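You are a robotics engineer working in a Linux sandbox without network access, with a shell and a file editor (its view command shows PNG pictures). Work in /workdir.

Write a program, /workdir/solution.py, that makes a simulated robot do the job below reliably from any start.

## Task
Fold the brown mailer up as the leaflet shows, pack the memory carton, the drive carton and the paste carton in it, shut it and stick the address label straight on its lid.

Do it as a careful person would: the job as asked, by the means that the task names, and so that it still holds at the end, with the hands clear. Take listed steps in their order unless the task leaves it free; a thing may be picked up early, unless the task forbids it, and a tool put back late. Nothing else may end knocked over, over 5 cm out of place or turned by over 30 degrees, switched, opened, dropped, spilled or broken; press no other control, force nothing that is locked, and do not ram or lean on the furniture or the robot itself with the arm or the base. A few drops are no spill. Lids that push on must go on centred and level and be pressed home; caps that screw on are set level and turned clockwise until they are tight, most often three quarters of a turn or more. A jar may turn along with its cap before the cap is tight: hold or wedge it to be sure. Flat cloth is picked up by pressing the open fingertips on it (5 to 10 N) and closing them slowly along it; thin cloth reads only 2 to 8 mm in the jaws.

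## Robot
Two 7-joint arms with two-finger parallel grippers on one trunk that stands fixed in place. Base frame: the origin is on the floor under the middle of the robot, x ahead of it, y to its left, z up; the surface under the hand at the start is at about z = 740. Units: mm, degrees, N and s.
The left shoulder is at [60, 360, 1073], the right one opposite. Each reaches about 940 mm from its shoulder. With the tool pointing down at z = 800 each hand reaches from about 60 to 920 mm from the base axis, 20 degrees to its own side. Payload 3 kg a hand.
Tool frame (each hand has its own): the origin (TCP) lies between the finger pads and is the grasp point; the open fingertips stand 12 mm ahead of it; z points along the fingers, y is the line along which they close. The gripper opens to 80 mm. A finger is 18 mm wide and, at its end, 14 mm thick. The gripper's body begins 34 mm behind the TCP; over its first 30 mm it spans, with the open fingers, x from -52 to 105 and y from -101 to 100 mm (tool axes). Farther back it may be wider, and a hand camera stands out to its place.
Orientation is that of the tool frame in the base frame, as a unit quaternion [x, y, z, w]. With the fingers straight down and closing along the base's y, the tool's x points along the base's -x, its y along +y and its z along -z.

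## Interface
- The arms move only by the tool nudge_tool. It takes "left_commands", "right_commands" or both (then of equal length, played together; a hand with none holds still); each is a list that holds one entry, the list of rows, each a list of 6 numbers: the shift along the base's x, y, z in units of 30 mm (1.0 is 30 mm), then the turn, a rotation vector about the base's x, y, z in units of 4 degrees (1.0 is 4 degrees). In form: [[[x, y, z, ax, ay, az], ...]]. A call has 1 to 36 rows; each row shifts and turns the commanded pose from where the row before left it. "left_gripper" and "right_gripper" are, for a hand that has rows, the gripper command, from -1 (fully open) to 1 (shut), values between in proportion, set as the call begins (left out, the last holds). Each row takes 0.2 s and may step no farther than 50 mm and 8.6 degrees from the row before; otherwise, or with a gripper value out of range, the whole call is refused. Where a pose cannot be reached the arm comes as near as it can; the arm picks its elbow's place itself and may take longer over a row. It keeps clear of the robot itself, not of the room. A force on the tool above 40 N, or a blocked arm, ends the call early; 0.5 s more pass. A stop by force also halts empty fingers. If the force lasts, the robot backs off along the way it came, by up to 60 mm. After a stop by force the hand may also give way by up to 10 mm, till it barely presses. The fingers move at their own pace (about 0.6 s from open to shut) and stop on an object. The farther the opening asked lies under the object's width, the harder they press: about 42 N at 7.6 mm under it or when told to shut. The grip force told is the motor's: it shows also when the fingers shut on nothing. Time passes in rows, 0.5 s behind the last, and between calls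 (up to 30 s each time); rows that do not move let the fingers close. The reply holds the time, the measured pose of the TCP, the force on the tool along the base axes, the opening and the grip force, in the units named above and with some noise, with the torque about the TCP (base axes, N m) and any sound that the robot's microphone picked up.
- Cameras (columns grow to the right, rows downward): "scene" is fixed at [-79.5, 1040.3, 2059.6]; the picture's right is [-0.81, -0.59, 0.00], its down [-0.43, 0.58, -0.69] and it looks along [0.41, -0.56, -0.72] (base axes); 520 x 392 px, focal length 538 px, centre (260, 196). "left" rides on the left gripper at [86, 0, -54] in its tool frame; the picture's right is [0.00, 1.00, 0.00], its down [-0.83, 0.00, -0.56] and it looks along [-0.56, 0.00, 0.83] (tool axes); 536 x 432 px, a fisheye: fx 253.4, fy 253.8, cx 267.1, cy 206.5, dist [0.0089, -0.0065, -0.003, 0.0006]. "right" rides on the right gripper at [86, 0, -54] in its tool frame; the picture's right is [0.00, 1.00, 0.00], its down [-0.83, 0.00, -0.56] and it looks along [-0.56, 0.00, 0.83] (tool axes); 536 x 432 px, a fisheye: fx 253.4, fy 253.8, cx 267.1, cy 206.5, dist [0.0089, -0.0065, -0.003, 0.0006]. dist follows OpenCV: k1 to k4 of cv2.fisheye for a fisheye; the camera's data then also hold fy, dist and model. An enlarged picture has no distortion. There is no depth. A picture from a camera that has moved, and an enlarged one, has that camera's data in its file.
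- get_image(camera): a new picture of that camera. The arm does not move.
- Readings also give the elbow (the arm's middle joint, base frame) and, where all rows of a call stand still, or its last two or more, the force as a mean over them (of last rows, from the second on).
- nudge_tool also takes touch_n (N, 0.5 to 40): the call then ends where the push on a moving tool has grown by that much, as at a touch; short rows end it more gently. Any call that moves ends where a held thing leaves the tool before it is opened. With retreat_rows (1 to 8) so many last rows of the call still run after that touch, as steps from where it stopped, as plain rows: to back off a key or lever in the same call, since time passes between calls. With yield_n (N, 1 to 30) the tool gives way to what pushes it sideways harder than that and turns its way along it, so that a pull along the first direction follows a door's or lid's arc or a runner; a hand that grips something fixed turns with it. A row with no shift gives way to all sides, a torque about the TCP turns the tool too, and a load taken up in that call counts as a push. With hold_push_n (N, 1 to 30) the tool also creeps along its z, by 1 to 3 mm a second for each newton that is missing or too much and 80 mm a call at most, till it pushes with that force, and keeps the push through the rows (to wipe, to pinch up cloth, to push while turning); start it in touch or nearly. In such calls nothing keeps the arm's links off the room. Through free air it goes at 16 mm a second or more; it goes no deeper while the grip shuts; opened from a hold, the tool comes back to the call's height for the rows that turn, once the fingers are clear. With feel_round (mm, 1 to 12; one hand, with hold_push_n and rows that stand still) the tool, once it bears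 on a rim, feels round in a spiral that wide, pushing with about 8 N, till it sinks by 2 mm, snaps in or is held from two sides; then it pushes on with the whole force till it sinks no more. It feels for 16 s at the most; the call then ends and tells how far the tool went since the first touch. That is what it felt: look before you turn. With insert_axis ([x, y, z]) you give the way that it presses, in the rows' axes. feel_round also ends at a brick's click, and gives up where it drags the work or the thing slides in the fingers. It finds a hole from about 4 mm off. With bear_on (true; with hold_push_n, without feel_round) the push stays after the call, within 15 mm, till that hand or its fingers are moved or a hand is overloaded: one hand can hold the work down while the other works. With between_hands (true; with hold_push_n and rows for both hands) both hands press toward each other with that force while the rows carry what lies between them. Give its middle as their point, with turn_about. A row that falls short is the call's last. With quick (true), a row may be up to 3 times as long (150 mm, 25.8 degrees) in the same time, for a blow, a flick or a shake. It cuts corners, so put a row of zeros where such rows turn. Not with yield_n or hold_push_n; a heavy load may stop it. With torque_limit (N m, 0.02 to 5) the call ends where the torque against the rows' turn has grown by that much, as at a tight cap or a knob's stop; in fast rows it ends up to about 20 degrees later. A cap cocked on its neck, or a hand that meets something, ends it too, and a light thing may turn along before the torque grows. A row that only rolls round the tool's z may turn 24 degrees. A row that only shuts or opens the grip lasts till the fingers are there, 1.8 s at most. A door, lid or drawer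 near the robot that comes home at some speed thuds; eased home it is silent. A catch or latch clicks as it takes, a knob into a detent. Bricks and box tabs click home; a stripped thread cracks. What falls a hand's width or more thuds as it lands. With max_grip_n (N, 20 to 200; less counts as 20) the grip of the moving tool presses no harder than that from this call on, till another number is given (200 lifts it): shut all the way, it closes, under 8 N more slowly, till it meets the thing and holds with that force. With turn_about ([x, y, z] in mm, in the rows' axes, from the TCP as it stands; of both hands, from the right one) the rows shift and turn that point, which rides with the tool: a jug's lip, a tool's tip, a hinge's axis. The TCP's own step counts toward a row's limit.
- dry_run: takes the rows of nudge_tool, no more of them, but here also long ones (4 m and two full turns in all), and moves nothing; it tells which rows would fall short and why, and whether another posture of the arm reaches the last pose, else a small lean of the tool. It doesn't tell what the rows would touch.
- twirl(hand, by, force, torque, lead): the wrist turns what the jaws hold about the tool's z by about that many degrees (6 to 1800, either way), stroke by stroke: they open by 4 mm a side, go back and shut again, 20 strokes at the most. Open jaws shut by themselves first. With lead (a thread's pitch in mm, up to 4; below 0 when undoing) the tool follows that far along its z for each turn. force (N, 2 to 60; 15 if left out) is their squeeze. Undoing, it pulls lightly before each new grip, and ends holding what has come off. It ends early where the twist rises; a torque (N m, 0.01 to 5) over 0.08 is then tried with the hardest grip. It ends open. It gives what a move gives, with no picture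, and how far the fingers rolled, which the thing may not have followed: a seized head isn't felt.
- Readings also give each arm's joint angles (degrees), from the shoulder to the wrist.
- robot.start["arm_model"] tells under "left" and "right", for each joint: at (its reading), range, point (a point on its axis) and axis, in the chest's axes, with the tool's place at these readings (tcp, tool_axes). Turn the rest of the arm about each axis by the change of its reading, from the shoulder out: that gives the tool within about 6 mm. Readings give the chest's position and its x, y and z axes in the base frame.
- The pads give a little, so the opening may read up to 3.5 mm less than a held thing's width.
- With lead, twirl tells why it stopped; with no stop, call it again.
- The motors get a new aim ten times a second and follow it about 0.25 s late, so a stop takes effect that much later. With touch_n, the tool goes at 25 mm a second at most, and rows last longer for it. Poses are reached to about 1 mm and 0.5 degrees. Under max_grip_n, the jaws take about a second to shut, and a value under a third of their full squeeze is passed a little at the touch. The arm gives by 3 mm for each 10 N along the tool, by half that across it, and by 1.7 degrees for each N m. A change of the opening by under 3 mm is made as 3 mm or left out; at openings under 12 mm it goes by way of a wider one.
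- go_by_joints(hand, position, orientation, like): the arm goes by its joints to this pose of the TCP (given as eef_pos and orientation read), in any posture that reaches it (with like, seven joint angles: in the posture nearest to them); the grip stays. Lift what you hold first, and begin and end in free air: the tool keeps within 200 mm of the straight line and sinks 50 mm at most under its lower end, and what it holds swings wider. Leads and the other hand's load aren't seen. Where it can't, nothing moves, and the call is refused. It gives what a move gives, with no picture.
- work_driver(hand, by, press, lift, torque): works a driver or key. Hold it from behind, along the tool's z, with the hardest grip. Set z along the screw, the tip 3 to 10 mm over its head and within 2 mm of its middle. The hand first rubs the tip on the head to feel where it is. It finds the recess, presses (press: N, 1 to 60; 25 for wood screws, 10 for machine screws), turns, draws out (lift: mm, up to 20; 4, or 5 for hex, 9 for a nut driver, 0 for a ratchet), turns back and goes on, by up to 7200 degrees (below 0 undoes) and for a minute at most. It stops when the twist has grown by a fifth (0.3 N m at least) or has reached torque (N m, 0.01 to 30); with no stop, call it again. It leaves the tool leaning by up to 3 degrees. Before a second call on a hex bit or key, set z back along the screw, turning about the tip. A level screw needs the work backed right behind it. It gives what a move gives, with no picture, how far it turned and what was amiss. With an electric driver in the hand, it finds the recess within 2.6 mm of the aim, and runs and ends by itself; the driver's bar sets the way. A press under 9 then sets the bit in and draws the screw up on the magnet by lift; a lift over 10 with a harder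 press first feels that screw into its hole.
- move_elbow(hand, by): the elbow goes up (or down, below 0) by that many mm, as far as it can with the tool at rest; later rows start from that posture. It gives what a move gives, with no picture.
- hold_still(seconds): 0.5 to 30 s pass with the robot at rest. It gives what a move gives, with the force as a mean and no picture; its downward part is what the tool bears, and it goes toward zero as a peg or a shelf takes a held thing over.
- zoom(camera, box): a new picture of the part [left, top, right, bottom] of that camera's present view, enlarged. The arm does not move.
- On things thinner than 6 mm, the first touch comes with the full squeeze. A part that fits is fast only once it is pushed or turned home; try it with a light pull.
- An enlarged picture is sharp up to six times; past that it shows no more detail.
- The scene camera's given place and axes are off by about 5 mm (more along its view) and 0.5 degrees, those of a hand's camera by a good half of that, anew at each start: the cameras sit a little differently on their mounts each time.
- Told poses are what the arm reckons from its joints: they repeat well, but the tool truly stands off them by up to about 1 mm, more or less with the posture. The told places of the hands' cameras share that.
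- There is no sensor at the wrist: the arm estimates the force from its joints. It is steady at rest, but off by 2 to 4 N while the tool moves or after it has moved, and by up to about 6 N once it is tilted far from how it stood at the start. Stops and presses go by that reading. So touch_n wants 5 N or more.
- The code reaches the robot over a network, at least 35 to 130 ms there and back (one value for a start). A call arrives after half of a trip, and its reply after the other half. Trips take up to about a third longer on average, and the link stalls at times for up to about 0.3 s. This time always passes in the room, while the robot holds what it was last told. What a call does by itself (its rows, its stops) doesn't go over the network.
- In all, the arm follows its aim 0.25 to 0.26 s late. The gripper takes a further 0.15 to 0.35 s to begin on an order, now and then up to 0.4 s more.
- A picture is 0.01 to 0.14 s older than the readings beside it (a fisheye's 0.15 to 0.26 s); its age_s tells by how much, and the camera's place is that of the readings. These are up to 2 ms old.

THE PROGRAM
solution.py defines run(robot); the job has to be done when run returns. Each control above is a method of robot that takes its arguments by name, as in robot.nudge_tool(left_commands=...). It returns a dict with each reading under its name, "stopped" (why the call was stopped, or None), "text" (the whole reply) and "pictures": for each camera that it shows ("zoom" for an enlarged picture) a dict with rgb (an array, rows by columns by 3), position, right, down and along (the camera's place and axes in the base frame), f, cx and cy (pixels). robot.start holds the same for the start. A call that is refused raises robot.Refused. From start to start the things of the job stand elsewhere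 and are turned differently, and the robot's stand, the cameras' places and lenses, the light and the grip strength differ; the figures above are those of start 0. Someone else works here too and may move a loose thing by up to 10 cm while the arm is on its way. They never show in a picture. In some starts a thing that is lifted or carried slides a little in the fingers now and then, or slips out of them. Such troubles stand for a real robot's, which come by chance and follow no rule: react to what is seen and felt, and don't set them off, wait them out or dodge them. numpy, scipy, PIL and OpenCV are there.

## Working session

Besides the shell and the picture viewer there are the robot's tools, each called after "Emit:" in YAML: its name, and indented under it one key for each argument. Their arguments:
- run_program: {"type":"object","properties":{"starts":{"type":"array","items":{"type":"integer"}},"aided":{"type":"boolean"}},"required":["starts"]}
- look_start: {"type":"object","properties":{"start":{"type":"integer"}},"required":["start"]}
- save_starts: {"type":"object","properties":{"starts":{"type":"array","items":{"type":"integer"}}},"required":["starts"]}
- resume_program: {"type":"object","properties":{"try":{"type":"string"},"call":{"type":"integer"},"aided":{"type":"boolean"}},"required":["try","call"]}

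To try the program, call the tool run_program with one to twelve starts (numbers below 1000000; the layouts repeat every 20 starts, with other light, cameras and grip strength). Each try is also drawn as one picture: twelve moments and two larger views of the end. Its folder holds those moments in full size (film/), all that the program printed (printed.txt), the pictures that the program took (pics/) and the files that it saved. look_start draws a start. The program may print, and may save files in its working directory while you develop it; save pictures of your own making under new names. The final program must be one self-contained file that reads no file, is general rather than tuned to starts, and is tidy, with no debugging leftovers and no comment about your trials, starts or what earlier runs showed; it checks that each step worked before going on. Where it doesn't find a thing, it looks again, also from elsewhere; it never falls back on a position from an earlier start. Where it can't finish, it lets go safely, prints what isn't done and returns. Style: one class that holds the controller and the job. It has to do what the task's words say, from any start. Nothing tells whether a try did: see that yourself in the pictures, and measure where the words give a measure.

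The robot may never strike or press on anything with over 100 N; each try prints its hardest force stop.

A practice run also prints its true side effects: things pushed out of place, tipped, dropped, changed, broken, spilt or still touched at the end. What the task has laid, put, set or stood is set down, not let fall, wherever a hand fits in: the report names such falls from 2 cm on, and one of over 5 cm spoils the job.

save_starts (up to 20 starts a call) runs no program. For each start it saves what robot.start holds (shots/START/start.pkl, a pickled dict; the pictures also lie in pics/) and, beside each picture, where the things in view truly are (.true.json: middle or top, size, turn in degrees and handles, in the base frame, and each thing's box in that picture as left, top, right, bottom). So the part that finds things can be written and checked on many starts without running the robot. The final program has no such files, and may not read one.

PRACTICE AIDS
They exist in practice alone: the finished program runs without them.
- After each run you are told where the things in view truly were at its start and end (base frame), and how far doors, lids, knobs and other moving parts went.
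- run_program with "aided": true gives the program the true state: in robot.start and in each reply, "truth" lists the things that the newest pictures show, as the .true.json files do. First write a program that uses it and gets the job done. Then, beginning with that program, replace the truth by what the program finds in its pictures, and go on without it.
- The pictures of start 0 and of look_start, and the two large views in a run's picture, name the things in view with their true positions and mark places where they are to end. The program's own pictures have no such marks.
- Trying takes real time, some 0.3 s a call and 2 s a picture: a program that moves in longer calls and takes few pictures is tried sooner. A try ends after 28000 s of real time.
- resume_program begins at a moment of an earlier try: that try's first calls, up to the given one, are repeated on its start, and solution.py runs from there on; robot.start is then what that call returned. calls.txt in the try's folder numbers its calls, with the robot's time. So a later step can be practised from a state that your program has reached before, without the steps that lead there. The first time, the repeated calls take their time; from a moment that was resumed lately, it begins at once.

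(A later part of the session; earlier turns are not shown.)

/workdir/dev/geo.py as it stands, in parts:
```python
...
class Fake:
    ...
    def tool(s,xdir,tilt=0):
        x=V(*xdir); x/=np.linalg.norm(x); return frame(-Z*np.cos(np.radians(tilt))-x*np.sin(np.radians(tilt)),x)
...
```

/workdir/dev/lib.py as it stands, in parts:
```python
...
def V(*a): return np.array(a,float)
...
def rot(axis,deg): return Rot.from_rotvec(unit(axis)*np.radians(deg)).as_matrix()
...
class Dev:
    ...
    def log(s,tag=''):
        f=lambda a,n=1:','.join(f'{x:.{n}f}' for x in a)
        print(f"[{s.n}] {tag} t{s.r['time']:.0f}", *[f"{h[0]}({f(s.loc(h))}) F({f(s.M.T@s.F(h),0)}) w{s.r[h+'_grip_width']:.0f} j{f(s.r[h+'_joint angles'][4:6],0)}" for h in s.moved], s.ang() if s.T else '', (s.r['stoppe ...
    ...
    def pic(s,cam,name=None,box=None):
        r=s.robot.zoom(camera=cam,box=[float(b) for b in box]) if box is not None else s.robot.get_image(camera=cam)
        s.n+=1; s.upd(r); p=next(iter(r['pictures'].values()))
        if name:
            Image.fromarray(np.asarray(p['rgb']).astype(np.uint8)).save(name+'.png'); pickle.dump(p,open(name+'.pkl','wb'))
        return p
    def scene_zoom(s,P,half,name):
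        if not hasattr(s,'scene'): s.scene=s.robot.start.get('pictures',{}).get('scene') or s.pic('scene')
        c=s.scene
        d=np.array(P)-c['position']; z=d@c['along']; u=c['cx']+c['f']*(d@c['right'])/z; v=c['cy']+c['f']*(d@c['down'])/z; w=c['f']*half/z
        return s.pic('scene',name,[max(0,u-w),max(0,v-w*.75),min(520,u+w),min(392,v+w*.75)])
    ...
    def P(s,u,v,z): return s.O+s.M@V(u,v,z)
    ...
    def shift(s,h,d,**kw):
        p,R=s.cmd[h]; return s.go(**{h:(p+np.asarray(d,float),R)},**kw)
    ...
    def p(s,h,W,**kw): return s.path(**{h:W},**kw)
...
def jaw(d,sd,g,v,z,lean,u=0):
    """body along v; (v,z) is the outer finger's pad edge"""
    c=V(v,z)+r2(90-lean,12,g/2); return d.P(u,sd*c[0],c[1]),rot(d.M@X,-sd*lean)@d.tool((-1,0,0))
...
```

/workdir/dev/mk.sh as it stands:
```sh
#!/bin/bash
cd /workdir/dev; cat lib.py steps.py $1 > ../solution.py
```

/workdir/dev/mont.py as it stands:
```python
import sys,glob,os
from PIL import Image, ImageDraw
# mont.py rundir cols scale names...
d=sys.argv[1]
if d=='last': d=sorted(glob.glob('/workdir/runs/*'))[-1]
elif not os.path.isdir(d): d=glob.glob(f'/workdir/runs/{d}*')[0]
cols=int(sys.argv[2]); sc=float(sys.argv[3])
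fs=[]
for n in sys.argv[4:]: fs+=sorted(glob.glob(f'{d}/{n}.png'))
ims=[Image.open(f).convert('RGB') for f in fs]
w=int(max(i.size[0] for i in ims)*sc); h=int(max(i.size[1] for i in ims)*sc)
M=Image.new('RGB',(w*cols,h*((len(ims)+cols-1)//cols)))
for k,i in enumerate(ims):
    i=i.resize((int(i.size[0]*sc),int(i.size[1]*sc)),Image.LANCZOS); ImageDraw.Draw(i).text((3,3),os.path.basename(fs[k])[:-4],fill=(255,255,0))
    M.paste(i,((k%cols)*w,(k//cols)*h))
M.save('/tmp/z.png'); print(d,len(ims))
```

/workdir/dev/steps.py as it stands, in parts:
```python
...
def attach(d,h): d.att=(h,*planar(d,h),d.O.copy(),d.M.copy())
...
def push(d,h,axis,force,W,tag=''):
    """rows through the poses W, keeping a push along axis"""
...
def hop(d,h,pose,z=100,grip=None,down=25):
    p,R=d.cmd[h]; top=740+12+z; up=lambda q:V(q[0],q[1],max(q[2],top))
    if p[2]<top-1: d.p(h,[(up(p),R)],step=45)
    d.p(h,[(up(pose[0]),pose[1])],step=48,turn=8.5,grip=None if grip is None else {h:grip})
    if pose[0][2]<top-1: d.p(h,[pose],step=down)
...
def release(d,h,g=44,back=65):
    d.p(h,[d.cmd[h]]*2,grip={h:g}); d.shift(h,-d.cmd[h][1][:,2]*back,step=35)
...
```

Emit:
resume_program:
  try: "055_start11"
  call: 120
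  aided: true

```text
start 11: the program ran to its end; ended at 275 s after 41 calls; force stops 1, the hardest at 40 N; side effects: parcel lid is still touched; parcel flap is still touched; picture: runs/056_start11/film.png
truly, at the start (base frame, mm): brown mailer middle [428.0, 93.0, 741.0], turned -80.0 degrees; memory carton middle [384.0, -212.0, 748.0], turned 17.0 degrees; brown mailer inside top [431.0, 93.0, 743.0], turned -80.0 degrees; drive carton middle [577.0, -258.0, 748.0], turned 14.0 degrees; paste carton middle [723.0, -181.0, 748.0], turned 47.0 degrees; address label middle [685.0, 341.0, 815.0], turned -119.0 degrees; brown mailer left back ear middle [493.0, 227.0, 741.0], turned to 0.0 degrees (shut 90.0, open 0.0); brown mailer back wall middle [517.0, 109.0, 741.0], turned to -0.0 degrees (shut 90.0, open 0.0); brown mailer left outer wall middle [404.0, 223.0, 741.0], turned to -0.0 degrees (shut 90.0, open 0.0); brown mailer left lid wing middle [584.0, 235.0, 741.0], turned to 0.0 degrees (shut 90.0, open 0.0); brown mailer lid middle [604.0, 125.0, 741.0], turned to -0.0 degrees (shut 90.0, open 0.0); brown mailer left wall top middle [397.0, 260.0, 741.0], turned to 0.0 degrees (shut 90.0, open 0.0); brown mailer left inner wall middle [390.0, 296.0, 741.0], turned to 0.0 degrees (shut 90.0, open 0.0); brown mailer left front ear middle [318.0, 194.0, 741.0], turned to -0.0 degrees (shut 90.0, open 0.0); brown mailer front wall middle [339.0, 76.0, 741.0], turned to 0.0 degrees (shut 90.0, open 0.0); brown mailer right back ear middle [537.0, -9.0, 741.0], turned to 0.0 degrees (shut 90.0, open 0.0)
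truly, at the end (base frame, mm): brown mailer middle [482.0, 70.0, 743.0], turned -90.0 degrees; memory carton middle [384.0, -212.0, 748.0], turned 17.0 degrees; drive carton middle [577.0, -258.0, 748.0], turned 14.0 degrees; paste carton middle [723.0, -181.0, 748.0], turned 47.0 degrees; address label middle [685.0, 341.0, 815.0], turned -119.0 degrees; brown mailer left inner wall middle [481.0, 185.0, 821.0], turned to 69.7 degrees (shut 90.0, open 0.0); brown mailer right lid wing middle [527.0, -43.0, 863.0], turned to 17.0 degrees (shut 90.0, open 0.0); brown mailer left lid wing middle [533.0, 181.0, 868.0], turned to -1.4 degrees (shut 90.0, open 0.0); brown mailer left wall top middle [481.0, 213.0, 801.0], turned to 28.8 degrees (shut 90.0, open 0.0); brown mailer left front ear middle [444.0, 169.0, 781.0], turned to 79.4 degrees (shut 90.0, open 0.0); brown mailer left back ear middle [514.0, 167.0, 778.0], turned to 84.7 degrees (shut 90.0, open 0.0); brown mailer left outer wall middle [481.0, 190.0, 771.0], turned to 49.4 degrees (shut 90.0, open 0.0); brown mailer tuck flap middle [522.0, 67.0, 950.0], turned to -0.6 degrees (shut 90.0, open 0.0); brown mailer lid middle [533.0, 68.0, 866.0], turned to 10.0 degrees (shut 90.0, open 0.0); brown mailer right back ear middle [516.0, -32.0, 775.0], turned to 74.5 degrees (shut 90.0, open 0.0); brown mailer front wall middle [420.0, 69.0, 777.0], turned to 81.6 degrees (shut 90.0, open 0.0)
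truly, parts that move: brown mailer left back ear turns from 90 (shut) to 0 (open) degrees: 0 at the start, 0 to 131.2 on the way, 84.7 at the end; brown mailer back wall turns from 90 (shut) to 0 (open) degrees: -0 at the start, -0 to 88.6 on the way, 87.9 at the end; brown mailer left outer wall turns from 90 (shut) to 0 (open) degrees: -0 at the start, -0.2 to 90.4 on the way, 49.4 at the end; brown mailer left lid wing turns from 90 (shut) to 0 (open) degrees: 0 at the start, -1.5 to 0.3 on the way, -1.4 at the end; brown mailer lid turns from 90 (shut) to 0 (open) degrees: -0 at the start, -0 to 12.5 on the way, 10 at the end; brown mailer left wall top turns from 90 (shut) to 0 (open) degrees: 0 at the start, -1.5 to 56.8 on the way, 28.8 at the end; brown mailer left inner wall turns from 90 (shut) to 0 (open) degrees: 0 at the start, 0 to 129.4 on the way, 69.7 at the end; brown mailer left front ear turns from 90 (shut) to 0 (open) degrees: -0 at the start, -0 to 90 on the way, 79.4 at the end
 M [479, 72, 742] -89 t0  
  !! 7 left err 3.1 0.9 
[8] unpinned t220 l(-1.5,200.8,55.1) F(-1,1,-0) w80 j20,14 BW=86 LBE=74 LFE=78 L=12 RBE=75 RFE=75 | M [479, 72, 741] -89 t0  
dz0.3 e-0.0,0.2 F6 r-1.6
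[15] lift t232 l(0.7,230.5,61.0) F(-2,5,2) w0 j26,17 BW=87 LBE=74 LFE=78 LIW=30 LWT=15 L=11 RBE=75 RFE=75 RLW=2 | M [481, 69, 742] -89 t0  
[19] lift2 t238 l(0.3,222.2,64.6) F(-2,2,0) w0 j25,18 BW=88 LBE=74 LFE=78 LIW=38 LOW=3 LWT=14 L=10 RBE=75 RFE=75 RLW=3 | M [481, 70, 741] -89 t0  
[20] arc t240 l(-0.3,165.6,70.3) F(-0,1,-1) w0 j22,19 BW=88 LBE=74 LFE=78 LIW=99 LWT=12 L=10 RBE=75 RFE=75 RLW=3 | M [481, 71, 741] -89 t0  
[22] free t243 l(-0.4,237.5,83.5) F(-1,-0,-1) w0 j18,19 BW=88 LBE=74 LFE=78 LIW=52 L=10 RBE=75 RFE=75 RLW=3 | M [482, 71, 741] -89 t0  
[24] insert t246 l(-0.0,189.6,57.6) F(-0,1,-2) w45 j84,21 BW=88 LBE=74 LFE=78 LIW=52 L=10 RBE=75 RFE=75 RLW=3 | M [482, 71, 741] -89 t0  
[26] grasp t248 l(-0.2,191.7,57.8) F(-1,4,-0) w3 j84,21 BW=89 LBE=74 LFE=78 LIW=63 LOW=3 LWT=3 L=10 RBE=75 RFE=75 RLW=3 | M [482, 71, 742] -89 t0  
[27] carry t252 l(-1.8,78.6,126.7) F(-5,3,7) w3 j-11,35 BW=85 FW=82 LBE=88 LFE=88 LIW=33 LOW=81 L=12 RBE=74 RLW=17 | M [480, 60, 742] -89 t1  
[31] rest t261 l(0.2,156.3,160.2) F(-1,1,-0) w58 j10,18 BW=88 LBE=82 LFE=78 LIW=41 LOW=39 L=10 RBE=74 RFE=75 RLW=17 | M [481, 67, 742] -89 t0  
[33] s1 t265 l(-6.6,138.8,66.8) F(-1,3,1) w58 j102,56 BW=87 FW=82 LBE=81 LFE=78 LIW=101 LOW=37 LWT=8 L=11 RBE=74 RLW=17 | M [481, 67, 742] -89 t0  
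[34] s3 t267 l(-6.2,80.5,73.2) F(-1,1,1) w58 j89,26 BW=88 FW=80 LBE=88 LFE=87 LIW=98 LOW=80 LWT=8 L=10 RBE=74 RLW=17 | M [481, 66, 741] -89 t0  
[35] s5 t269 l(-5.9,78.2,65.3) F(-1,-0,1) w41 j72,20 BW=88 FW=81 LBE=89 LFE=89 LIW=114 LOW=88 LWT=9 L=10 RBE=74 RLW=17 | M [482, 67, 742] -89 t0 stopped in row 4 (left hand): the force on the tool passed its limit a 
  !! 36 left err 3.4 0.3 
[36] s6 t270 l(-5.6,86.2,48.9) F(-1,-4,2) w24 j66,20 BW=88 FW=81 LBE=90 LFE=90 LIW=129 LOW=90 LWT=30 L=10 RBE=74 RLW=17 | M [482, 68, 741] -90 t0  
[37] pinch t271 l(-6.4,93.9,44.8) F(-0,-7,1) w9 j67,19 BW=88 FW=82 LBE=90 LFE=90 LIW=122 LOW=90 LWT=57 L=10 RBE=74 RLW=17 | M [481, 71, 742] -90 t1  
  !! 39 left err 3.5 0.2 
[39] up t275 l(-6.3,97.4,113.9) F(-1,-0,-1) w50 j48,23 BW=88 FW=82 LBE=85 LFE=79 LIW=70 LOW=49 LWT=29 L=10 RBE=74 RLW=17 | M [482, 70, 743] -90 t1  
[41] look t275 l(-6.3,97.4,113.9) F(-1,-0,-1) w50 j48,23 BW=88 FW=82 LBE=85 LFE=79 LIW=70 LOW=49 LWT=29 L=10 RBE=74 RLW=17 | M [482, 70, 743] -90 t1
```

```bash
cd /workdir && head -7 runs/056_start11/printed.txt | cut -c1-170; grep -h "FW=" runs/055_start11/printed.txt | sed -E 's/ [lr]\(.* j[-0-9,]+//' | cut -c1-110; ls runs | sed -n '19,31p' | tr '\n' ' '; grep -l pinch runs/*/printed.txt
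```

```text
[1] down t208 r(136.9,-130.8,109.3) F(1,-7,3) w3 j51,-3 BW=42 LBE=74 LFE=78 L=4 RBE=75 RLW=25 | M [479, 72, 742] -89 t0  
[2] rest t210 r(137.5,-130.5,109.4) F(3,-3,2) w76 j51,-2 BW=41 LBE=74 LFE=78 RBE=75 RLW=25 | M [479, 72, 742] -89 t0  
[3] at corner t213 r(179.9,-83.8,115.7) F(1,-1,-1) w76 j20,64 BW=41 LBE=74 LFE=78 RBE=75 RLW=25 | M [479, 72, 742] -89 t0  
[4] corner t214 r(179.5,-83.3,116.0) F(1,0,1) w3 j20,64 BW=41 LBE=74 LFE=78 L=3 RBE=75 | M [479, 72, 742] -89 t0  
[5] up t217 r(45.6,-83.3,169.4) F(2,1,9) w3 j21,0 BW=86 LBE=74 LFE=78 L=12 RBE=75 | M [479, 72, 742] -89 t0  
[6] seated t219 r(45.4,-83.3,169.5) F(1,-1,6) w3 j21,0 BW=86 LBE=74 LFE=78 L=12 RBE=75 | M [479, 72, 742] -89 t0  
  !! 7 left err 3.1 0.9 
[4] ear130 t78 FW=86 LFE=78 RFE=132 | M [480, 73, 742] -90 t0  
[6] rest t84 FW=86 LFE=78 RFE=75 | M [480, 73, 742] -90 t0  
[14] pin t96 FW=86 RFE=75 | M [480, 73, 742] -90 t0  
020_start14 021_start14 022_start11 023_start11 024_start11 025_start11 026_start11 027_start11 028_start14 029_start14 030_start14 031_start14 032_start11 runs/017_start14/printed.txt
runs/018_start14/printed.txt
runs/019_start14/printed.txt
runs/020_start14/printed.txt
runs/021_start14/printed.txt
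runs/028_start14/printed.txt
runs/056_start11/printed.txt
```

```bash
cd /workdir && cut -c1-190 runs/020_start14/printed.txt | tail -18; echo; grep -A3 -B6 pinch runs/028_start14/printed.txt | cut -c1-190
```

```text
[1] fork t112 l(-0.9,189.3,57.0) F(-1,1,-1) w21 FW=90 LFE=75 LIW=7 LOW=3 LWT=49 | M [511, 47, 742] -77 t0  
[2] grasp t113 l(-0.9,189.0,57.0) F(-0,0,-1) w3 FW=90 LFE=75 LIW=10 LOW=3 LWT=55 | M [511, 48, 742] -77 t0  
[3] carry(35, 86) t115 l(-0.5,159.1,98.2) F(1,2,0) w3 FW=89 LFE=84 LIW=4 LOW=33 LWT=48 | M [511, 48, 743] -77 t1  
[4] carry(70, 103) t117 l(-0.4,108.6,123.0) F(-1,3,-0) w3 FW=90 LFE=88 LIW=2 LOW=70 LWT=31 | M [511, 48, 742] -77 t1  
[5] carry(91, 110) t119 l(-0.0,77.8,124.6) F(-1,3,0) w3 FW=90 LFE=90 LOW=90 LWT=20 | M [511, 48, 742] -77 t1  
[8] back t125 l(-0.8,148.1,112.7) F(-1,0,-1) w3 FW=90 LFE=87 LIW=2 LOW=52 LWT=27 | M [511, 48, 742] -77 t0  
[9] open t127 l(-0.7,148.2,112.5) F(-1,0,-0) w58 FW=90 LFE=86 LIW=4 LOW=48 LWT=34 | M [511, 48, 742] -77 t0  
[10] rest t128 l(-0.2,155.6,160.6) F(0,1,-0) w58 FW=90 LFE=86 LIW=4 LOW=47 LWT=34 | M [511, 48, 742] -77 t0  
[12] s1 t132 l(-0.8,137.1,66.4) F(-1,-0,4) w58 FW=90 LFE=88 LIW=11 LOW=62 LWT=76 | M [511, 48, 742] -77 t0  
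[13] s2 t134 l(-0.0,92.3,73.5) F(-1,2,2) w58 FW=90 LFE=90 LIW=11 LOW=90 LWT=71 | M [511, 47, 742] -77 t0  
[14] s3 t135 l(-0.2,80.7,73.4) F(-0,2,1) w58 FW=90 LFE=90 LIW=12 LOW=90 LWT=78 | M [511, 48, 742] -77 t0  
[16] s4 t136 l(-0.3,84.9,64.1) F(1,2,1) w40 FW=90 LFE=90 LIW=18 LOW=90 LWT=99 | M [511, 48, 741] -77 t0  
[17] s5 t137 l(-0.0,81.2,51.4) F(0,1,6) w40 FW=90 LFE=90 LIW=34 LOW=90 LWT=100 | M [510, 48, 741] -77 t0  
[18] s6 t138 l(-0.3,88.4,47.3) F(-2,1,1) w24 FW=90 LFE=90 LIW=57 LOW=90 LWT=99 | M [510, 48, 742] -77 t0  
[20] pinch t141 l(0.7,94.8,49.1) F(1,3,6) w9 FW=90 LFE=90 LIW=108 LOW=90 LWT=72 | M [511, 47, 742] -77 t0  
[22] open t144 l(1.0,94.8,49.2) F(-1,2,-2) w50 FW=90 LFE=90 LIW=101 LOW=90 LWT=79 | M [511, 48, 742] -77 t0  
[23] openH t146 r(-56.8,-64.4,58.8) F(-1,0,-1) w50 FW=90 LFE=90 LIW=100 LOW=90 LWT=79 | M [511, 48, 742] -77 t0  
[24] up t147 l(-0.5,94.6,135.7) F(1,2,1) w50 FW=90 LFE=90 LIW=100 LOW=90 LWT=79 | M [511, 48, 742] -77 t0  

[5] down25 t145 l(0.8,93.3,40.3) F(-4,3,13) w14 FW=80 LFE=90 LIW=121 LOW=90 LWT=51 | M [512, 48, 741] -77 t0  

[6] down22 t146 l(0.9,93.4,40.1) F(-4,2,17) w14 FW=80 LFE=90 LIW=120 LOW=90 LWT=53 | M [512, 48, 742] -77 t0  

[7] down19 t147 l(1.0,93.4,39.9) F(-4,4,25) w14 FW=80 LFE=90 LIW=118 LOW=90 LWT=55 | M [513, 48, 741] -77 t0  

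[8] pinch t149 l(1.5,92.9,39.7) F(-4,4,23) w9 FW=81 LFE=90 LIW=122 LOW=90 LWT=58 | M [514, 45, 742] -77 t0  
['stopped', 'text', 'time', 'chest position', 'chest axes', 'stops so far', 'truth', 'pictures']
  !! 10 left err 9.3 0.5 
[10] open t151 l(1.5,92.9,40.0) F(-2,0,2) w40 FW=81 LFE=89 LIW=101 LOW=89 LWT=57 | M [513, 47, 742] -77 t0  
```

```bash
cd /workdir && cat > dev/e28.py <<'E'
def run(robot):
    d=Dev(robot); d.O=V(481.5,69.5,740); d.M=rot(Z,1); attach(d,Rr); sd=1; W=L
    fwd=lambda q:(q[0],q[1]@rot(Y,-8)); J=lambda g,v,z,lean:fwd(jaw(d,sd,g,v,z,lean,-6))
    def lg(t): d.moved=(L,Rr); d.log(t); print('   ',[round(x) for x in d.r['left_joint angles']],[round(x) for x in d.r['right_joint angles']])
    d.p(W,[J(58,240,120,35),J(58,215,50,45)],step=30)
    d.p(W,[J(58,150,38,45)],step=12)
    d.p(W,[J(58,124,44,42),J(58,112,49,30),J(58,104,52,20)],step=10); lg('s3')
    d.scene_zoom(d.P(0,60,90),170,'a0')
    d.p(W,[J(58,102,52,8),J(58,101,48,0)],step=6); lg('s4')
    d.p(W,[J(40,101,44,0)],grip={W:40},step=4); lg('s5')
    d.scene_zoom(d.P(0,60,90),170,'a1')
    d.p(W,[J(40,101,35,0)],step=4,tag='s6')
    push(d,W,-Z,10,[d.cmd[W]]*10,'palm10')
    push(d,W,-Z,18,[d.cmd[W]]*10,'palm18')
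    d.scene_zoom(d.P(0,60,90),170,'a2'); d.pic(W,'b0')
    z=d.cmd[W][0][2]; at=lambda q:(V(*q[0][:2],z),q[1])
    d.p(W,[at(J(24,100.5,35,0))],grip={W:24},step=3,tag='g24')
    d.p(W,[at(J(9,99.6,35,0))],grip={W:9},step=3,tag='g9')
    push(d,W,-Z,20,[d.cmd[W]]*10,'palm20')
    d.p(W,[d.cmd[W]]*3,grip={W:0},tag='pinch')
    d.p(W,[d.cmd[W]]*3,grip={W:40}); d.shift(W,V(0,0,70),tag='up'); d.pic(W,'b1'); d.log()
E
dev/mk.sh e28.py
```

```text
(no output)
```

Emit:
resume_program:
  try: "056_start11"
  call: 151
  aided: true

```text
start 11: the program ran to its end; ended at 287 s after 20 calls; force stops 0; side effects: parcel lid is still touched; parcel flap is still touched; picture: runs/057_start11/film.png
truly, at the start (base frame, mm): brown mailer middle [428.0, 93.0, 741.0], turned -80.0 degrees; memory carton middle [384.0, -212.0, 748.0], turned 17.0 degrees; brown mailer inside top [431.0, 93.0, 743.0], turned -80.0 degrees; drive carton middle [577.0, -258.0, 748.0], turned 14.0 degrees; paste carton middle [723.0, -181.0, 748.0], turned 47.0 degrees; address label middle [685.0, 341.0, 815.0], turned -119.0 degrees; brown mailer left back ear middle [493.0, 227.0, 741.0], turned to 0.0 degrees (shut 90.0, open 0.0); brown mailer back wall middle [517.0, 109.0, 741.0], turned to -0.0 degrees (shut 90.0, open 0.0); brown mailer left outer wall middle [404.0, 223.0, 741.0], turned to -0.0 degrees (shut 90.0, open 0.0); brown mailer left lid wing middle [584.0, 235.0, 741.0], turned to 0.0 degrees (shut 90.0, open 0.0); brown mailer lid middle [604.0, 125.0, 741.0], turned to -0.0 degrees (shut 90.0, open 0.0); brown mailer left wall top middle [397.0, 260.0, 741.0], turned to 0.0 degrees (shut 90.0, open 0.0); brown mailer left inner wall middle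 [390.0, 296.0, 741.0], turned to 0.0 degrees (shut 90.0, open 0.0); brown mailer left front ear middle [318.0, 194.0, 741.0], turned to -0.0 degrees (shut 90.0, open 0.0); brown mailer front wall middle [339.0, 76.0, 741.0], turned to 0.0 degrees (shut 90.0, open 0.0); brown mailer right back ear middle [537.0, -9.0, 741.0], turned to 0.0 degrees (shut 90.0, open 0.0)
truly, at the end (base frame, mm): brown mailer middle [482.0, 68.0, 742.0], turned -90.0 degrees; memory carton middle [384.0, -212.0, 748.0], turned 17.0 degrees; brown mailer inside top [486.0, 68.0, 744.0], turned -90.0 degrees; drive carton middle [577.0, -258.0, 748.0], turned 14.0 degrees; address label middle [685.0, 341.0, 815.0], turned -119.0 degrees; brown mailer left inner wall middle [482.0, 179.0, 814.0], turned to 78.1 degrees (shut 90.0, open 0.0); brown mailer right lid wing middle [527.0, -43.0, 863.0], turned to 17.0 degrees (shut 90.0, open 0.0); brown mailer left lid wing middle [533.0, 180.0, 865.0], turned to -1.4 degrees (shut 90.0, open 0.0); brown mailer left wall top middle [481.0, 210.0, 799.0], turned to 30.0 degrees (shut 90.0, open 0.0); brown mailer left front ear middle [444.0, 167.0, 779.0], turned to 79.4 degrees (shut 90.0, open 0.0); brown mailer left outer wall middle [482.0, 188.0, 769.0], turned to 50.8 degrees (shut 90.0, open 0.0); brown mailer tuck flap middle [522.0, 67.0, 949.0], turned to -0.6 degrees (shut 90.0, open 0.0); brown mailer lid middle [533.0, 68.0, 864.0], turned to 9.6 degrees (shut 90.0, open 0.0); brown mailer front wall middle [420.0, 68.0, 775.0], turned to 80.9 degrees (shut 90.0, open 0.0); brown mailer back wall middle [540.0, 68.0, 776.0], turned to 88.3 degrees (shut 90.0, open 0.0); brown mailer right back ear middle [516.0, -33.0, 775.0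], turned to 74.5 degrees (shut 90.0, open 0.0)
truly, parts that move: brown mailer left back ear turns from 90 (shut) to 0 (open) degrees: 0 at the start, 0 to 89.9 on the way, 89.9 at the end; brown mailer back wall turns from 90 (shut) to 0 (open) degrees: -0 at the start, -0 to 88.6 on the way, 88.3 at the end; brown mailer left outer wall turns from 90 (shut) to 0 (open) degrees: -0 at the start, -0.2 to 90.4 on the way, 50.8 at the end; brown mailer left lid wing turns from 90 (shut) to 0 (open) degrees: 0 at the start, -1.5 to 0.3 on the way, -1.4 at the end; brown mailer lid turns from 90 (shut) to 0 (open) degrees: -0 at the start, -0 to 12.5 on the way, 9.6 at the end; brown mailer left wall top turns from 90 (shut) to 0 (open) degrees: 0 at the start, -1.5 to 57.8 on the way, 30 at the end; brown mailer left inner wall turns from 90 (shut) to 0 (open) degrees: 0 at the start, 0 to 132.3 on the way, 78.1 at the end; brown mailer left front ear turns from 90 (shut) to 0 (open) degrees: -0 at the start, -0 to 90 on the way, 79.4 at the end
[3] s3 t267 l(-5.8,81.1,74.1) F(-1,1,1) w58 j89,26 r(44.2,-80.7,168.6) F(1,-1,3) w3 j20,0 BW=88 FW=80 LBE=89 LFE=87 LIW=96 LOW=82 LWT=8 L=10 RLW=17 | M [481, 66, 742] -89 t0  
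    [75, 23, -43, 142, 89, 26, -46] [-42, 54, 74, 137, 20, 0, -104]
[6] s4 t269 l(-6.5,72.5,61.8) F(0,0,-0) w58 j62,21 r(44.2,-80.6,168.6) F(1,-1,3) w3 j20,0 BW=88 FW=80 LBE=89 LFE=88 LIW=113 LOW=86 LWT=9 L=10 RBE=74 RFE=75 RLW=17 | M [481, 67, 742] -89 t0  
    [88, 33, -50, 141, 62, 21, -13] [-42, 54, 74, 137, 20, 0, -104]
[7] s5 t270 l(-6.5,80.9,57.5) F(-1,-2,1) w38 j63,20 r(44.0,-80.1,168.6) F(1,3,1) w3 j20,0 BW=88 FW=80 LBE=89 LFE=89 LIW=127 LOW=89 LWT=9 L=9 RBE=74 RFE=75 RLW=17 | M [482, 67, 742] -89 t0  
    [87, 32, -48, 142, 63, 20, -15] [-42, 54, 74, 137, 20, 0, -104]
[9] s6 t271 l(-6.2,81.2,48.4) F(-2,-2,-1) w41 j65,20 BW=88 FW=80 LBE=90 LFE=90 LIW=132 LOW=90 LWT=10 L=9 RBE=74 RFE=75 RLW=17 | M [482, 67, 741] -89 t0  
[10] palm10 t274 l(-7.1,81.4,44.2) F(-2,-2,10) w41 j66,19 BW=88 FW=80 LBE=90 LFE=90 LIW=132 LOW=90 LWT=13 L=9 RBE=74 RFE=75 RLW=17 | M [482, 67, 741] -89 t0  
[11] palm18 t276 l(-7.1,81.4,44.0) F(-1,-1,18) w41 j66,20 BW=89 FW=80 LBE=90 LFE=90 LIW=132 LOW=90 LWT=13 L=9 RBE=74 RFE=75 RLW=17 | M [482, 67, 741] -89 t0  
[14] g24 t278 l(-6.1,85.5,43.6) F(-2,-8,18) w26 j65,19 BW=88 FW=80 LFE=90 LIW=128 LOW=90 LWT=28 L=9 RBE=74 RFE=75 RLW=17 | M [482, 68, 741] -90 t0  
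[15] g9 t279 l(-5.6,92.1,42.7) F(-3,-7,13) w13 j66,19 BW=88 FW=80 LFE=90 LIW=125 LOW=90 LWT=48 L=10 RBE=74 RFE=75 RLW=17 | M [482, 68, 741] -90 t0  
[16] palm20 t282 l(-5.7,92.9,42.1) F(-3,-5,20) w11 j66,19 BW=88 FW=80 LFE=90 LIW=122 LOW=90 LWT=54 L=10 RBE=74 RFE=75 RLW=17 | M [482, 68, 741] -90 t0  
[17] pinch t283 l(-5.7,94.1,41.8) F(-4,-2,18) w9 j66,19 BW=88 FW=81 LFE=90 LIW=122 LOW=90 LWT=58 L=9 RBE=74 RFE=75 RLW=17 | M [482, 68, 741] -90 t0  
  !! 18 left err 7.9 0.9 
  !! 19 left err 7.2 0.9 
[19] up t287 l(-5.7,96.0,106.0) F(-0,-1,-1) w40 j49,22 BW=88 FW=81 LFE=79 LIW=78 LOW=51 LWT=30 L=10 RBE=74 RFE=75 RLW=17 | M [482, 68, 742] -90 t0  
[20]  t287 l(-5.7,96.0,106.0) F(-0,-1,-1) w40 j49,22 BW=88 FW=81 LFE=79 LIW=78 LOW=51 LWT=30 L=10 RBE=74 RFE=75 RLW=17 | M [482, 68, 742] -90 t0
```

```bash
cd /workdir && python3 dev/mont.py 057 3 1.0 a0 a1 a2 b0 b1
```

```text
/workdir/runs/057_start11 5
```

View /tmp/z.png

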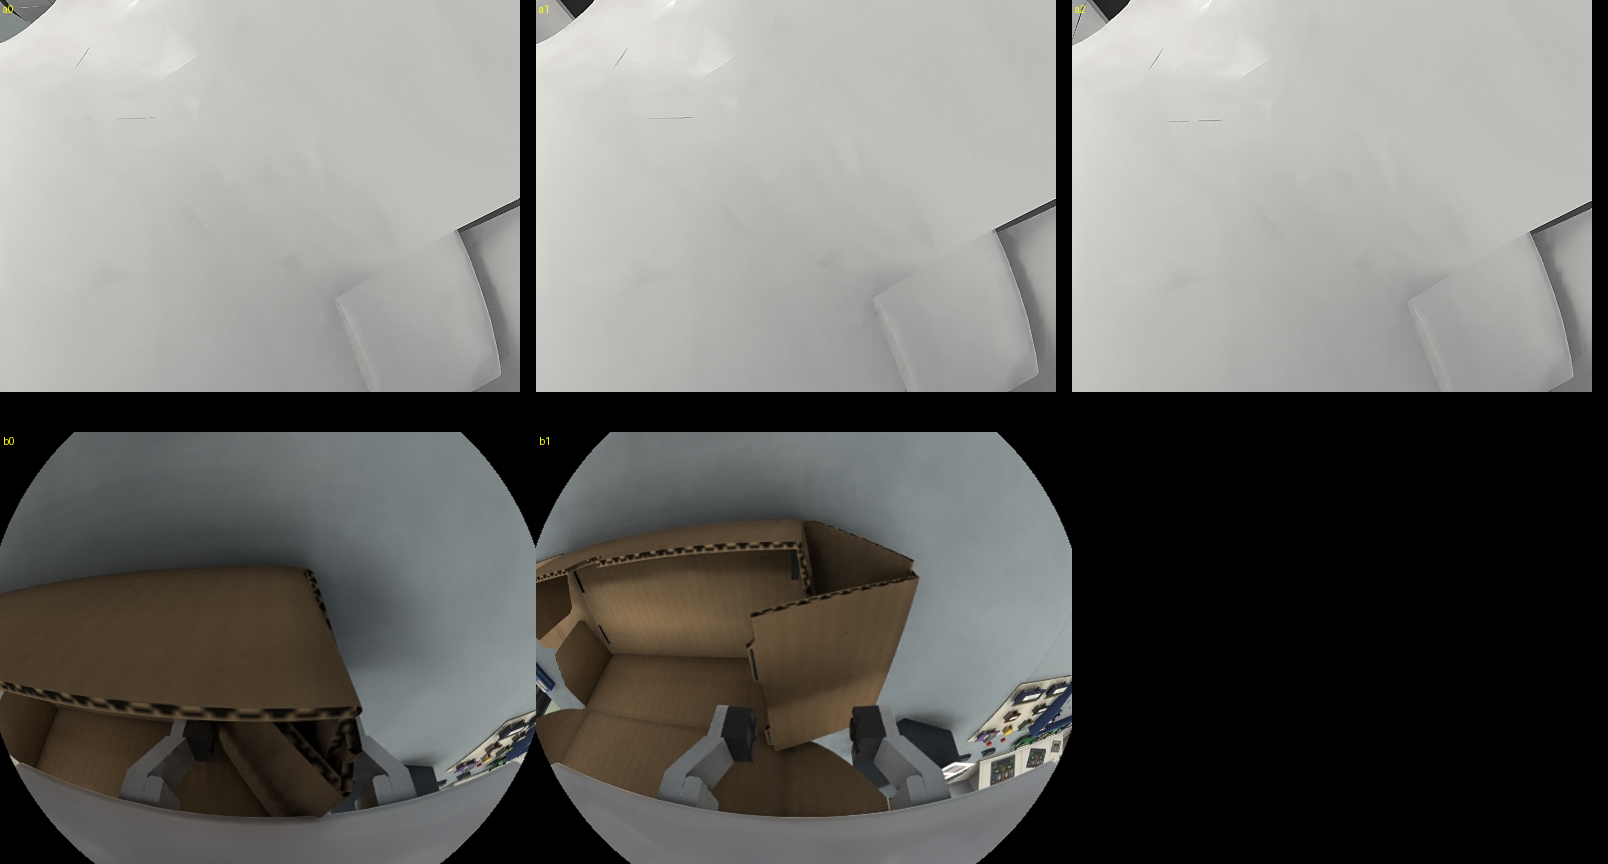

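```bash
cd /workdir && cat > dev/e28.py <<'E'
def run(robot):
    d=Dev(robot); d.O=V(481.5,68.5,740); d.M=rot(Z,0.5); attach(d,Rr); sd=1; W=L
    fwd=lambda q:(q[0],q[1]@rot(Y,-8)); J=lambda g,v,z,lean:fwd(jaw(d,sd,g,v,z,lean,-6))
    def fing(): print('    finger',d.r['left_finger_force'],d.r['left_grip_width'])
    d.p(W,[J(58,240,120,35),J(58,215,50,45)],step=30)
    d.p(W,[J(58,150,38,45)],step=12)
    d.p(W,[J(58,124,44,42),J(58,112,49,30),J(58,104,52,20),J(58,102,52,8),J(58,101,48,0)],step=10)
    d.p(W,[J(40,101,38,0)],grip={W:40},step=4)
    d.p(W,[J(24,100.5,36,0)],grip={W:24},step=3,tag='g24')
    d.p(W,[J(7.5,100,35,0)],grip={W:7.5},step=3,tag='g7.5'); fing()
    push(d,W,-Z,15,[d.cmd[W]]*10,'palm15'); fing()
    push(d,W,-Z,28,[d.cmd[W]]*10,'palm28'); fing()
    if d.T['left wall top']['now']<70:
        d.shift(W,Z*9,step=3,tag='ease')
        release(d,Rr,50,70); d.log('let go'); 
        F=lambda u:(d.P(u-14,-62,62),d.tool((0,-1,0),15))
        hop(d,Rr,F(-85),120,0); d.p(Rr,[F(-60)],step=5,tag='pushFW'); d.p(Rr,[F(-57)],step=3,tag='pushFW')
        push(d,W,-Z,15,[d.cmd[W]]*12,'palm15'); fing()
        push(d,W,-Z,28,[d.cmd[W]]*10,'palm28'); fing()
    d.p(W,[d.cmd[W]]*3,grip={W:0},tag='pinch')
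    d.shift(W,Z*8,grip={W:40},step=3); d.shift(W,V(0,0,70),tag='up'); d.pic(W,'b1'); d.log()
E
dev/mk.sh e28.py
```

```text
(no output)
```

Emit:
resume_program:
  try: "056_start11"
  call: 151
  aided: true

```text
start 11: the program ran to its end; ended at 295 s after 21 calls; force stops 4, the hardest at 44 N; side effects: none; picture: runs/058_start11/film.png
truly, at the start (base frame, mm): brown mailer middle [428.0, 93.0, 741.0], turned -80.0 degrees; memory carton middle [384.0, -212.0, 748.0], turned 17.0 degrees; brown mailer inside top [431.0, 93.0, 743.0], turned -80.0 degrees; drive carton middle [577.0, -258.0, 748.0], turned 14.0 degrees; paste carton middle [723.0, -181.0, 748.0], turned 47.0 degrees; address label middle [685.0, 341.0, 815.0], turned -119.0 degrees; brown mailer left back ear middle [493.0, 227.0, 741.0], turned to 0.0 degrees (shut 90.0, open 0.0); brown mailer back wall middle [517.0, 109.0, 741.0], turned to -0.0 degrees (shut 90.0, open 0.0); brown mailer left outer wall middle [404.0, 223.0, 741.0], turned to -0.0 degrees (shut 90.0, open 0.0); brown mailer left lid wing middle [584.0, 235.0, 741.0], turned to 0.0 degrees (shut 90.0, open 0.0); brown mailer lid middle [604.0, 125.0, 741.0], turned to -0.0 degrees (shut 90.0, open 0.0); brown mailer left wall top middle [397.0, 260.0, 741.0], turned to 0.0 degrees (shut 90.0, open 0.0); brown mailer left inner wall middle [390.0, 296.0, 741.0], turned to 0.0 degrees (shut 90.0, open 0.0); brown mailer left front ear middle [318.0, 194.0, 741.0], turned to -0.0 degrees (shut 90.0, open 0.0); brown mailer front wall middle [339.0, 76.0, 741.0], turned to 0.0 degrees (shut 90.0, open 0.0); brown mailer right back ear middle [537.0, -9.0, 741.0], turned to 0.0 degrees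 (shut 90.0, open 0.0)
truly, at the end (base frame, mm): brown mailer middle [496.0, 26.0, 742.0], turned -82.0 degrees; memory carton middle [384.0, -212.0, 748.0], turned 17.0 degrees; brown mailer inside top [500.0, 27.0, 743.0], turned -82.0 degrees; drive carton middle [577.0, -258.0, 748.0], turned 14.0 degrees; paste carton middle [723.0, -181.0, 748.0], turned 47.0 degrees; address label middle [685.0, 341.0, 815.0], turned -119.0 degrees; brown mailer front wall middle [438.0, 19.0, 775.0], turned to 86.8 degrees (shut 90.0, open 0.0); brown mailer left inner wall middle [479.0, 158.0, 825.0], turned to 72.0 degrees (shut 90.0, open 0.0); brown mailer left wall top middle [477.0, 172.0, 794.0], turned to 1.6 degrees (shut 90.0, open 0.0); brown mailer right front ear middle [476.0, -79.0, 775.0], turned to 74.6 degrees (shut 90.0, open 0.0); brown mailer left outer wall middle [480.0, 147.0, 766.0], turned to 46.7 degrees (shut 90.0, open 0.0); brown mailer left front ear middle [450.0, 119.0, 775.0], turned to 83.2 degrees (shut 90.0, open 0.0); brown mailer left back ear middle [545.0, 135.0, 782.0], turned to 74.6 degrees (shut 90.0, open 0.0); brown mailer left lid wing middle [624.0, 156.0, 828.0], turned to 1.1 degrees (shut 90.0, open 0.0); brown mailer right outer wall middle [514.0, -105.0, 742.0], turned to 0.6 degrees (shut 90.0, open 0.0); brown mailer back wall middle [576.0, 37.0, 766.0], turned to 44.6 degrees (shut 90.0, open 0.0)
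truly, parts that move: brown mailer left back ear turns from 90 (shut) to 0 (open) degrees: 0 at the start, 0 to 89.1 on the way, 74.6 at the end; brown mailer back wall turns from 90 (shut) to 0 (open) degrees: -0 at the start, -0 to 88.6 on the way, 44.6 at the end; brown mailer left outer wall turns from 90 (shut) to 0 (open) degrees: -0 at the start, -0 to 87.2 on the way, 46.7 at the end; brown mailer left lid wing turns from 90 (shut) to 0 (open) degrees: 0 at the start, -1.4 to 1.2 on the way, 1.1 at the end; brown mailer lid turns from 90 (shut) to 0 (open) degrees: -0 at the start, -0 to 12.2 on the way, 1 at the end; brown mailer left wall top turns from 90 (shut) to 0 (open) degrees: 0 at the start, -2.5 to 10.1 on the way, 1.6 at the end; brown mailer left inner wall turns from 90 (shut) to 0 (open) degrees: 0 at the start, 0 to 132.8 on the way, 72 at the end; brown mailer left front ear turns from 90 (shut) to 0 (open) degrees: -0 at the start, -0 to 93.3 on the way, 83.2 at the end
  STOP 3 stopped in row 5 (left hand): the force 
  STOP 4 stopped in row 9 (left hand): the force 
[5] g24 t270 l(-2.2,91.7,78.5) F(-2,-0,2) w43 j77,22 BW=88 FW=85 LBE=88 LFE=88 LIW=104 LOW=80 LWT=7 L=10 RLW=17 | M [484, 58, 743] -89 t1 stopped in row 6 (left hand): the force on the tool passed its limit a 
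[6] g7.5 t272 l(-1.1,91.1,78.6) F(-2,2,2) w31 j71,20 BW=88 FW=86 LBE=88 LFE=88 LIW=112 LOW=81 LWT=5 L=9 RLW=17 | M [484, 60, 742] -89 t0 stopped in row 6 (left hand): the force on the tool passed its limit a 
    finger 2.3 30.8
[7] palm15 t274 l(-0.3,90.3,77.2) F(-1,-0,16) w27 j72,20 BW=88 FW=87 LBE=89 LFE=91 LIW=118 LOW=80 LWT=2 L=9 RLW=17 | M [484, 59, 742] -89 t1  
    finger 9.2 26.8
[8] palm28 t277 l(-0.2,89.0,75.7) F(-3,-2,26) w26 j73,20 BW=89 FW=87 LBE=89 LFE=92 LIW=120 LOW=82 LWT=2 L=9 RLW=17 | M [484, 59, 742] -89 t1  
    finger 8.1 26.4
[9] ease t278 l(-0.7,89.7,76.3) F(-0,-2,3) w26 j71,20 BW=88 FW=87 LBE=89 LFE=91 LIW=120 LOW=82 LWT=2 L=9 RLW=17 | M [484, 60, 742] -89 t0  
  !! 10 right err 6.5 0.8 
[11] let go t281 r(41.4,-141.2,212.0) F(1,-1,1) w50 j19,9 BW=88 FW=87 LBE=89 LFE=88 LIW=120 LOW=82 LWT=2 RLW=17 | M [484, 61, 741] -89 t0  
[14] pushFW t286 r(-73.9,-62.8,62.5) F(-1,0,2) w0 j-3,6 BW=87 FW=88 LBE=89 LFE=89 LIW=120 LOW=82 LWT=2 RBE=74 RFE=75 | M [484, 62, 741] -89 t0  
[15] pushFW t287 r(-71.9,-62.8,62.8) F(-2,1,2) w0 j-3,7 BW=87 FW=89 LBE=89 LFE=89 LIW=120 LOW=82 LWT=3 RBE=74 RFE=75 | M [484, 62, 741] -89 t0  
[16] palm15 t289 l(-0.6,90.4,75.6) F(-3,1,14) w25 j72,20 BW=87 FW=89 LBE=89 LFE=89 LIW=120 LOW=83 LWT=3 RBE=74 RFE=75 | M [484, 62, 741] -89 t0  
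    finger 4.4 24.6
[17] palm28 t292 l(-0.6,89.0,72.9) F(-5,-4,27) w24 j74,20 BW=87 FW=89 LBE=89 LFE=89 LIW=122 LOW=84 LWT=5 RBE=74 RFE=75 | M [484, 62, 741] -89 t0  
    finger 5.0 24.0
[18] pinch t293 l(-0.4,87.9,72.1) F(-3,-6,25) w21 j74,20 BW=87 FW=89 LBE=89 LFE=89 LIW=133 LOW=87 LWT=-2 RBE=74 RFE=75 | M [484, 62, 742] -89 t0  
[20] up t295 l(-1.2,90.0,141.0) F(-1,-0,-1) w40 j42,19 BW=45 FW=87 LBE=75 LFE=83 LIW=72 LOW=47 RBE=74 RFE=75 | M [496, 26, 742] -82 t0  
[21]  t295 l(-1.2,90.0,141.0) F(-1,-0,-1) w40 j42,19 BW=45 FW=87 LFE=83 LIW=72 LOW=47 RBE=74 RFE=75 | M [496, 26, 742] -82 t0
```

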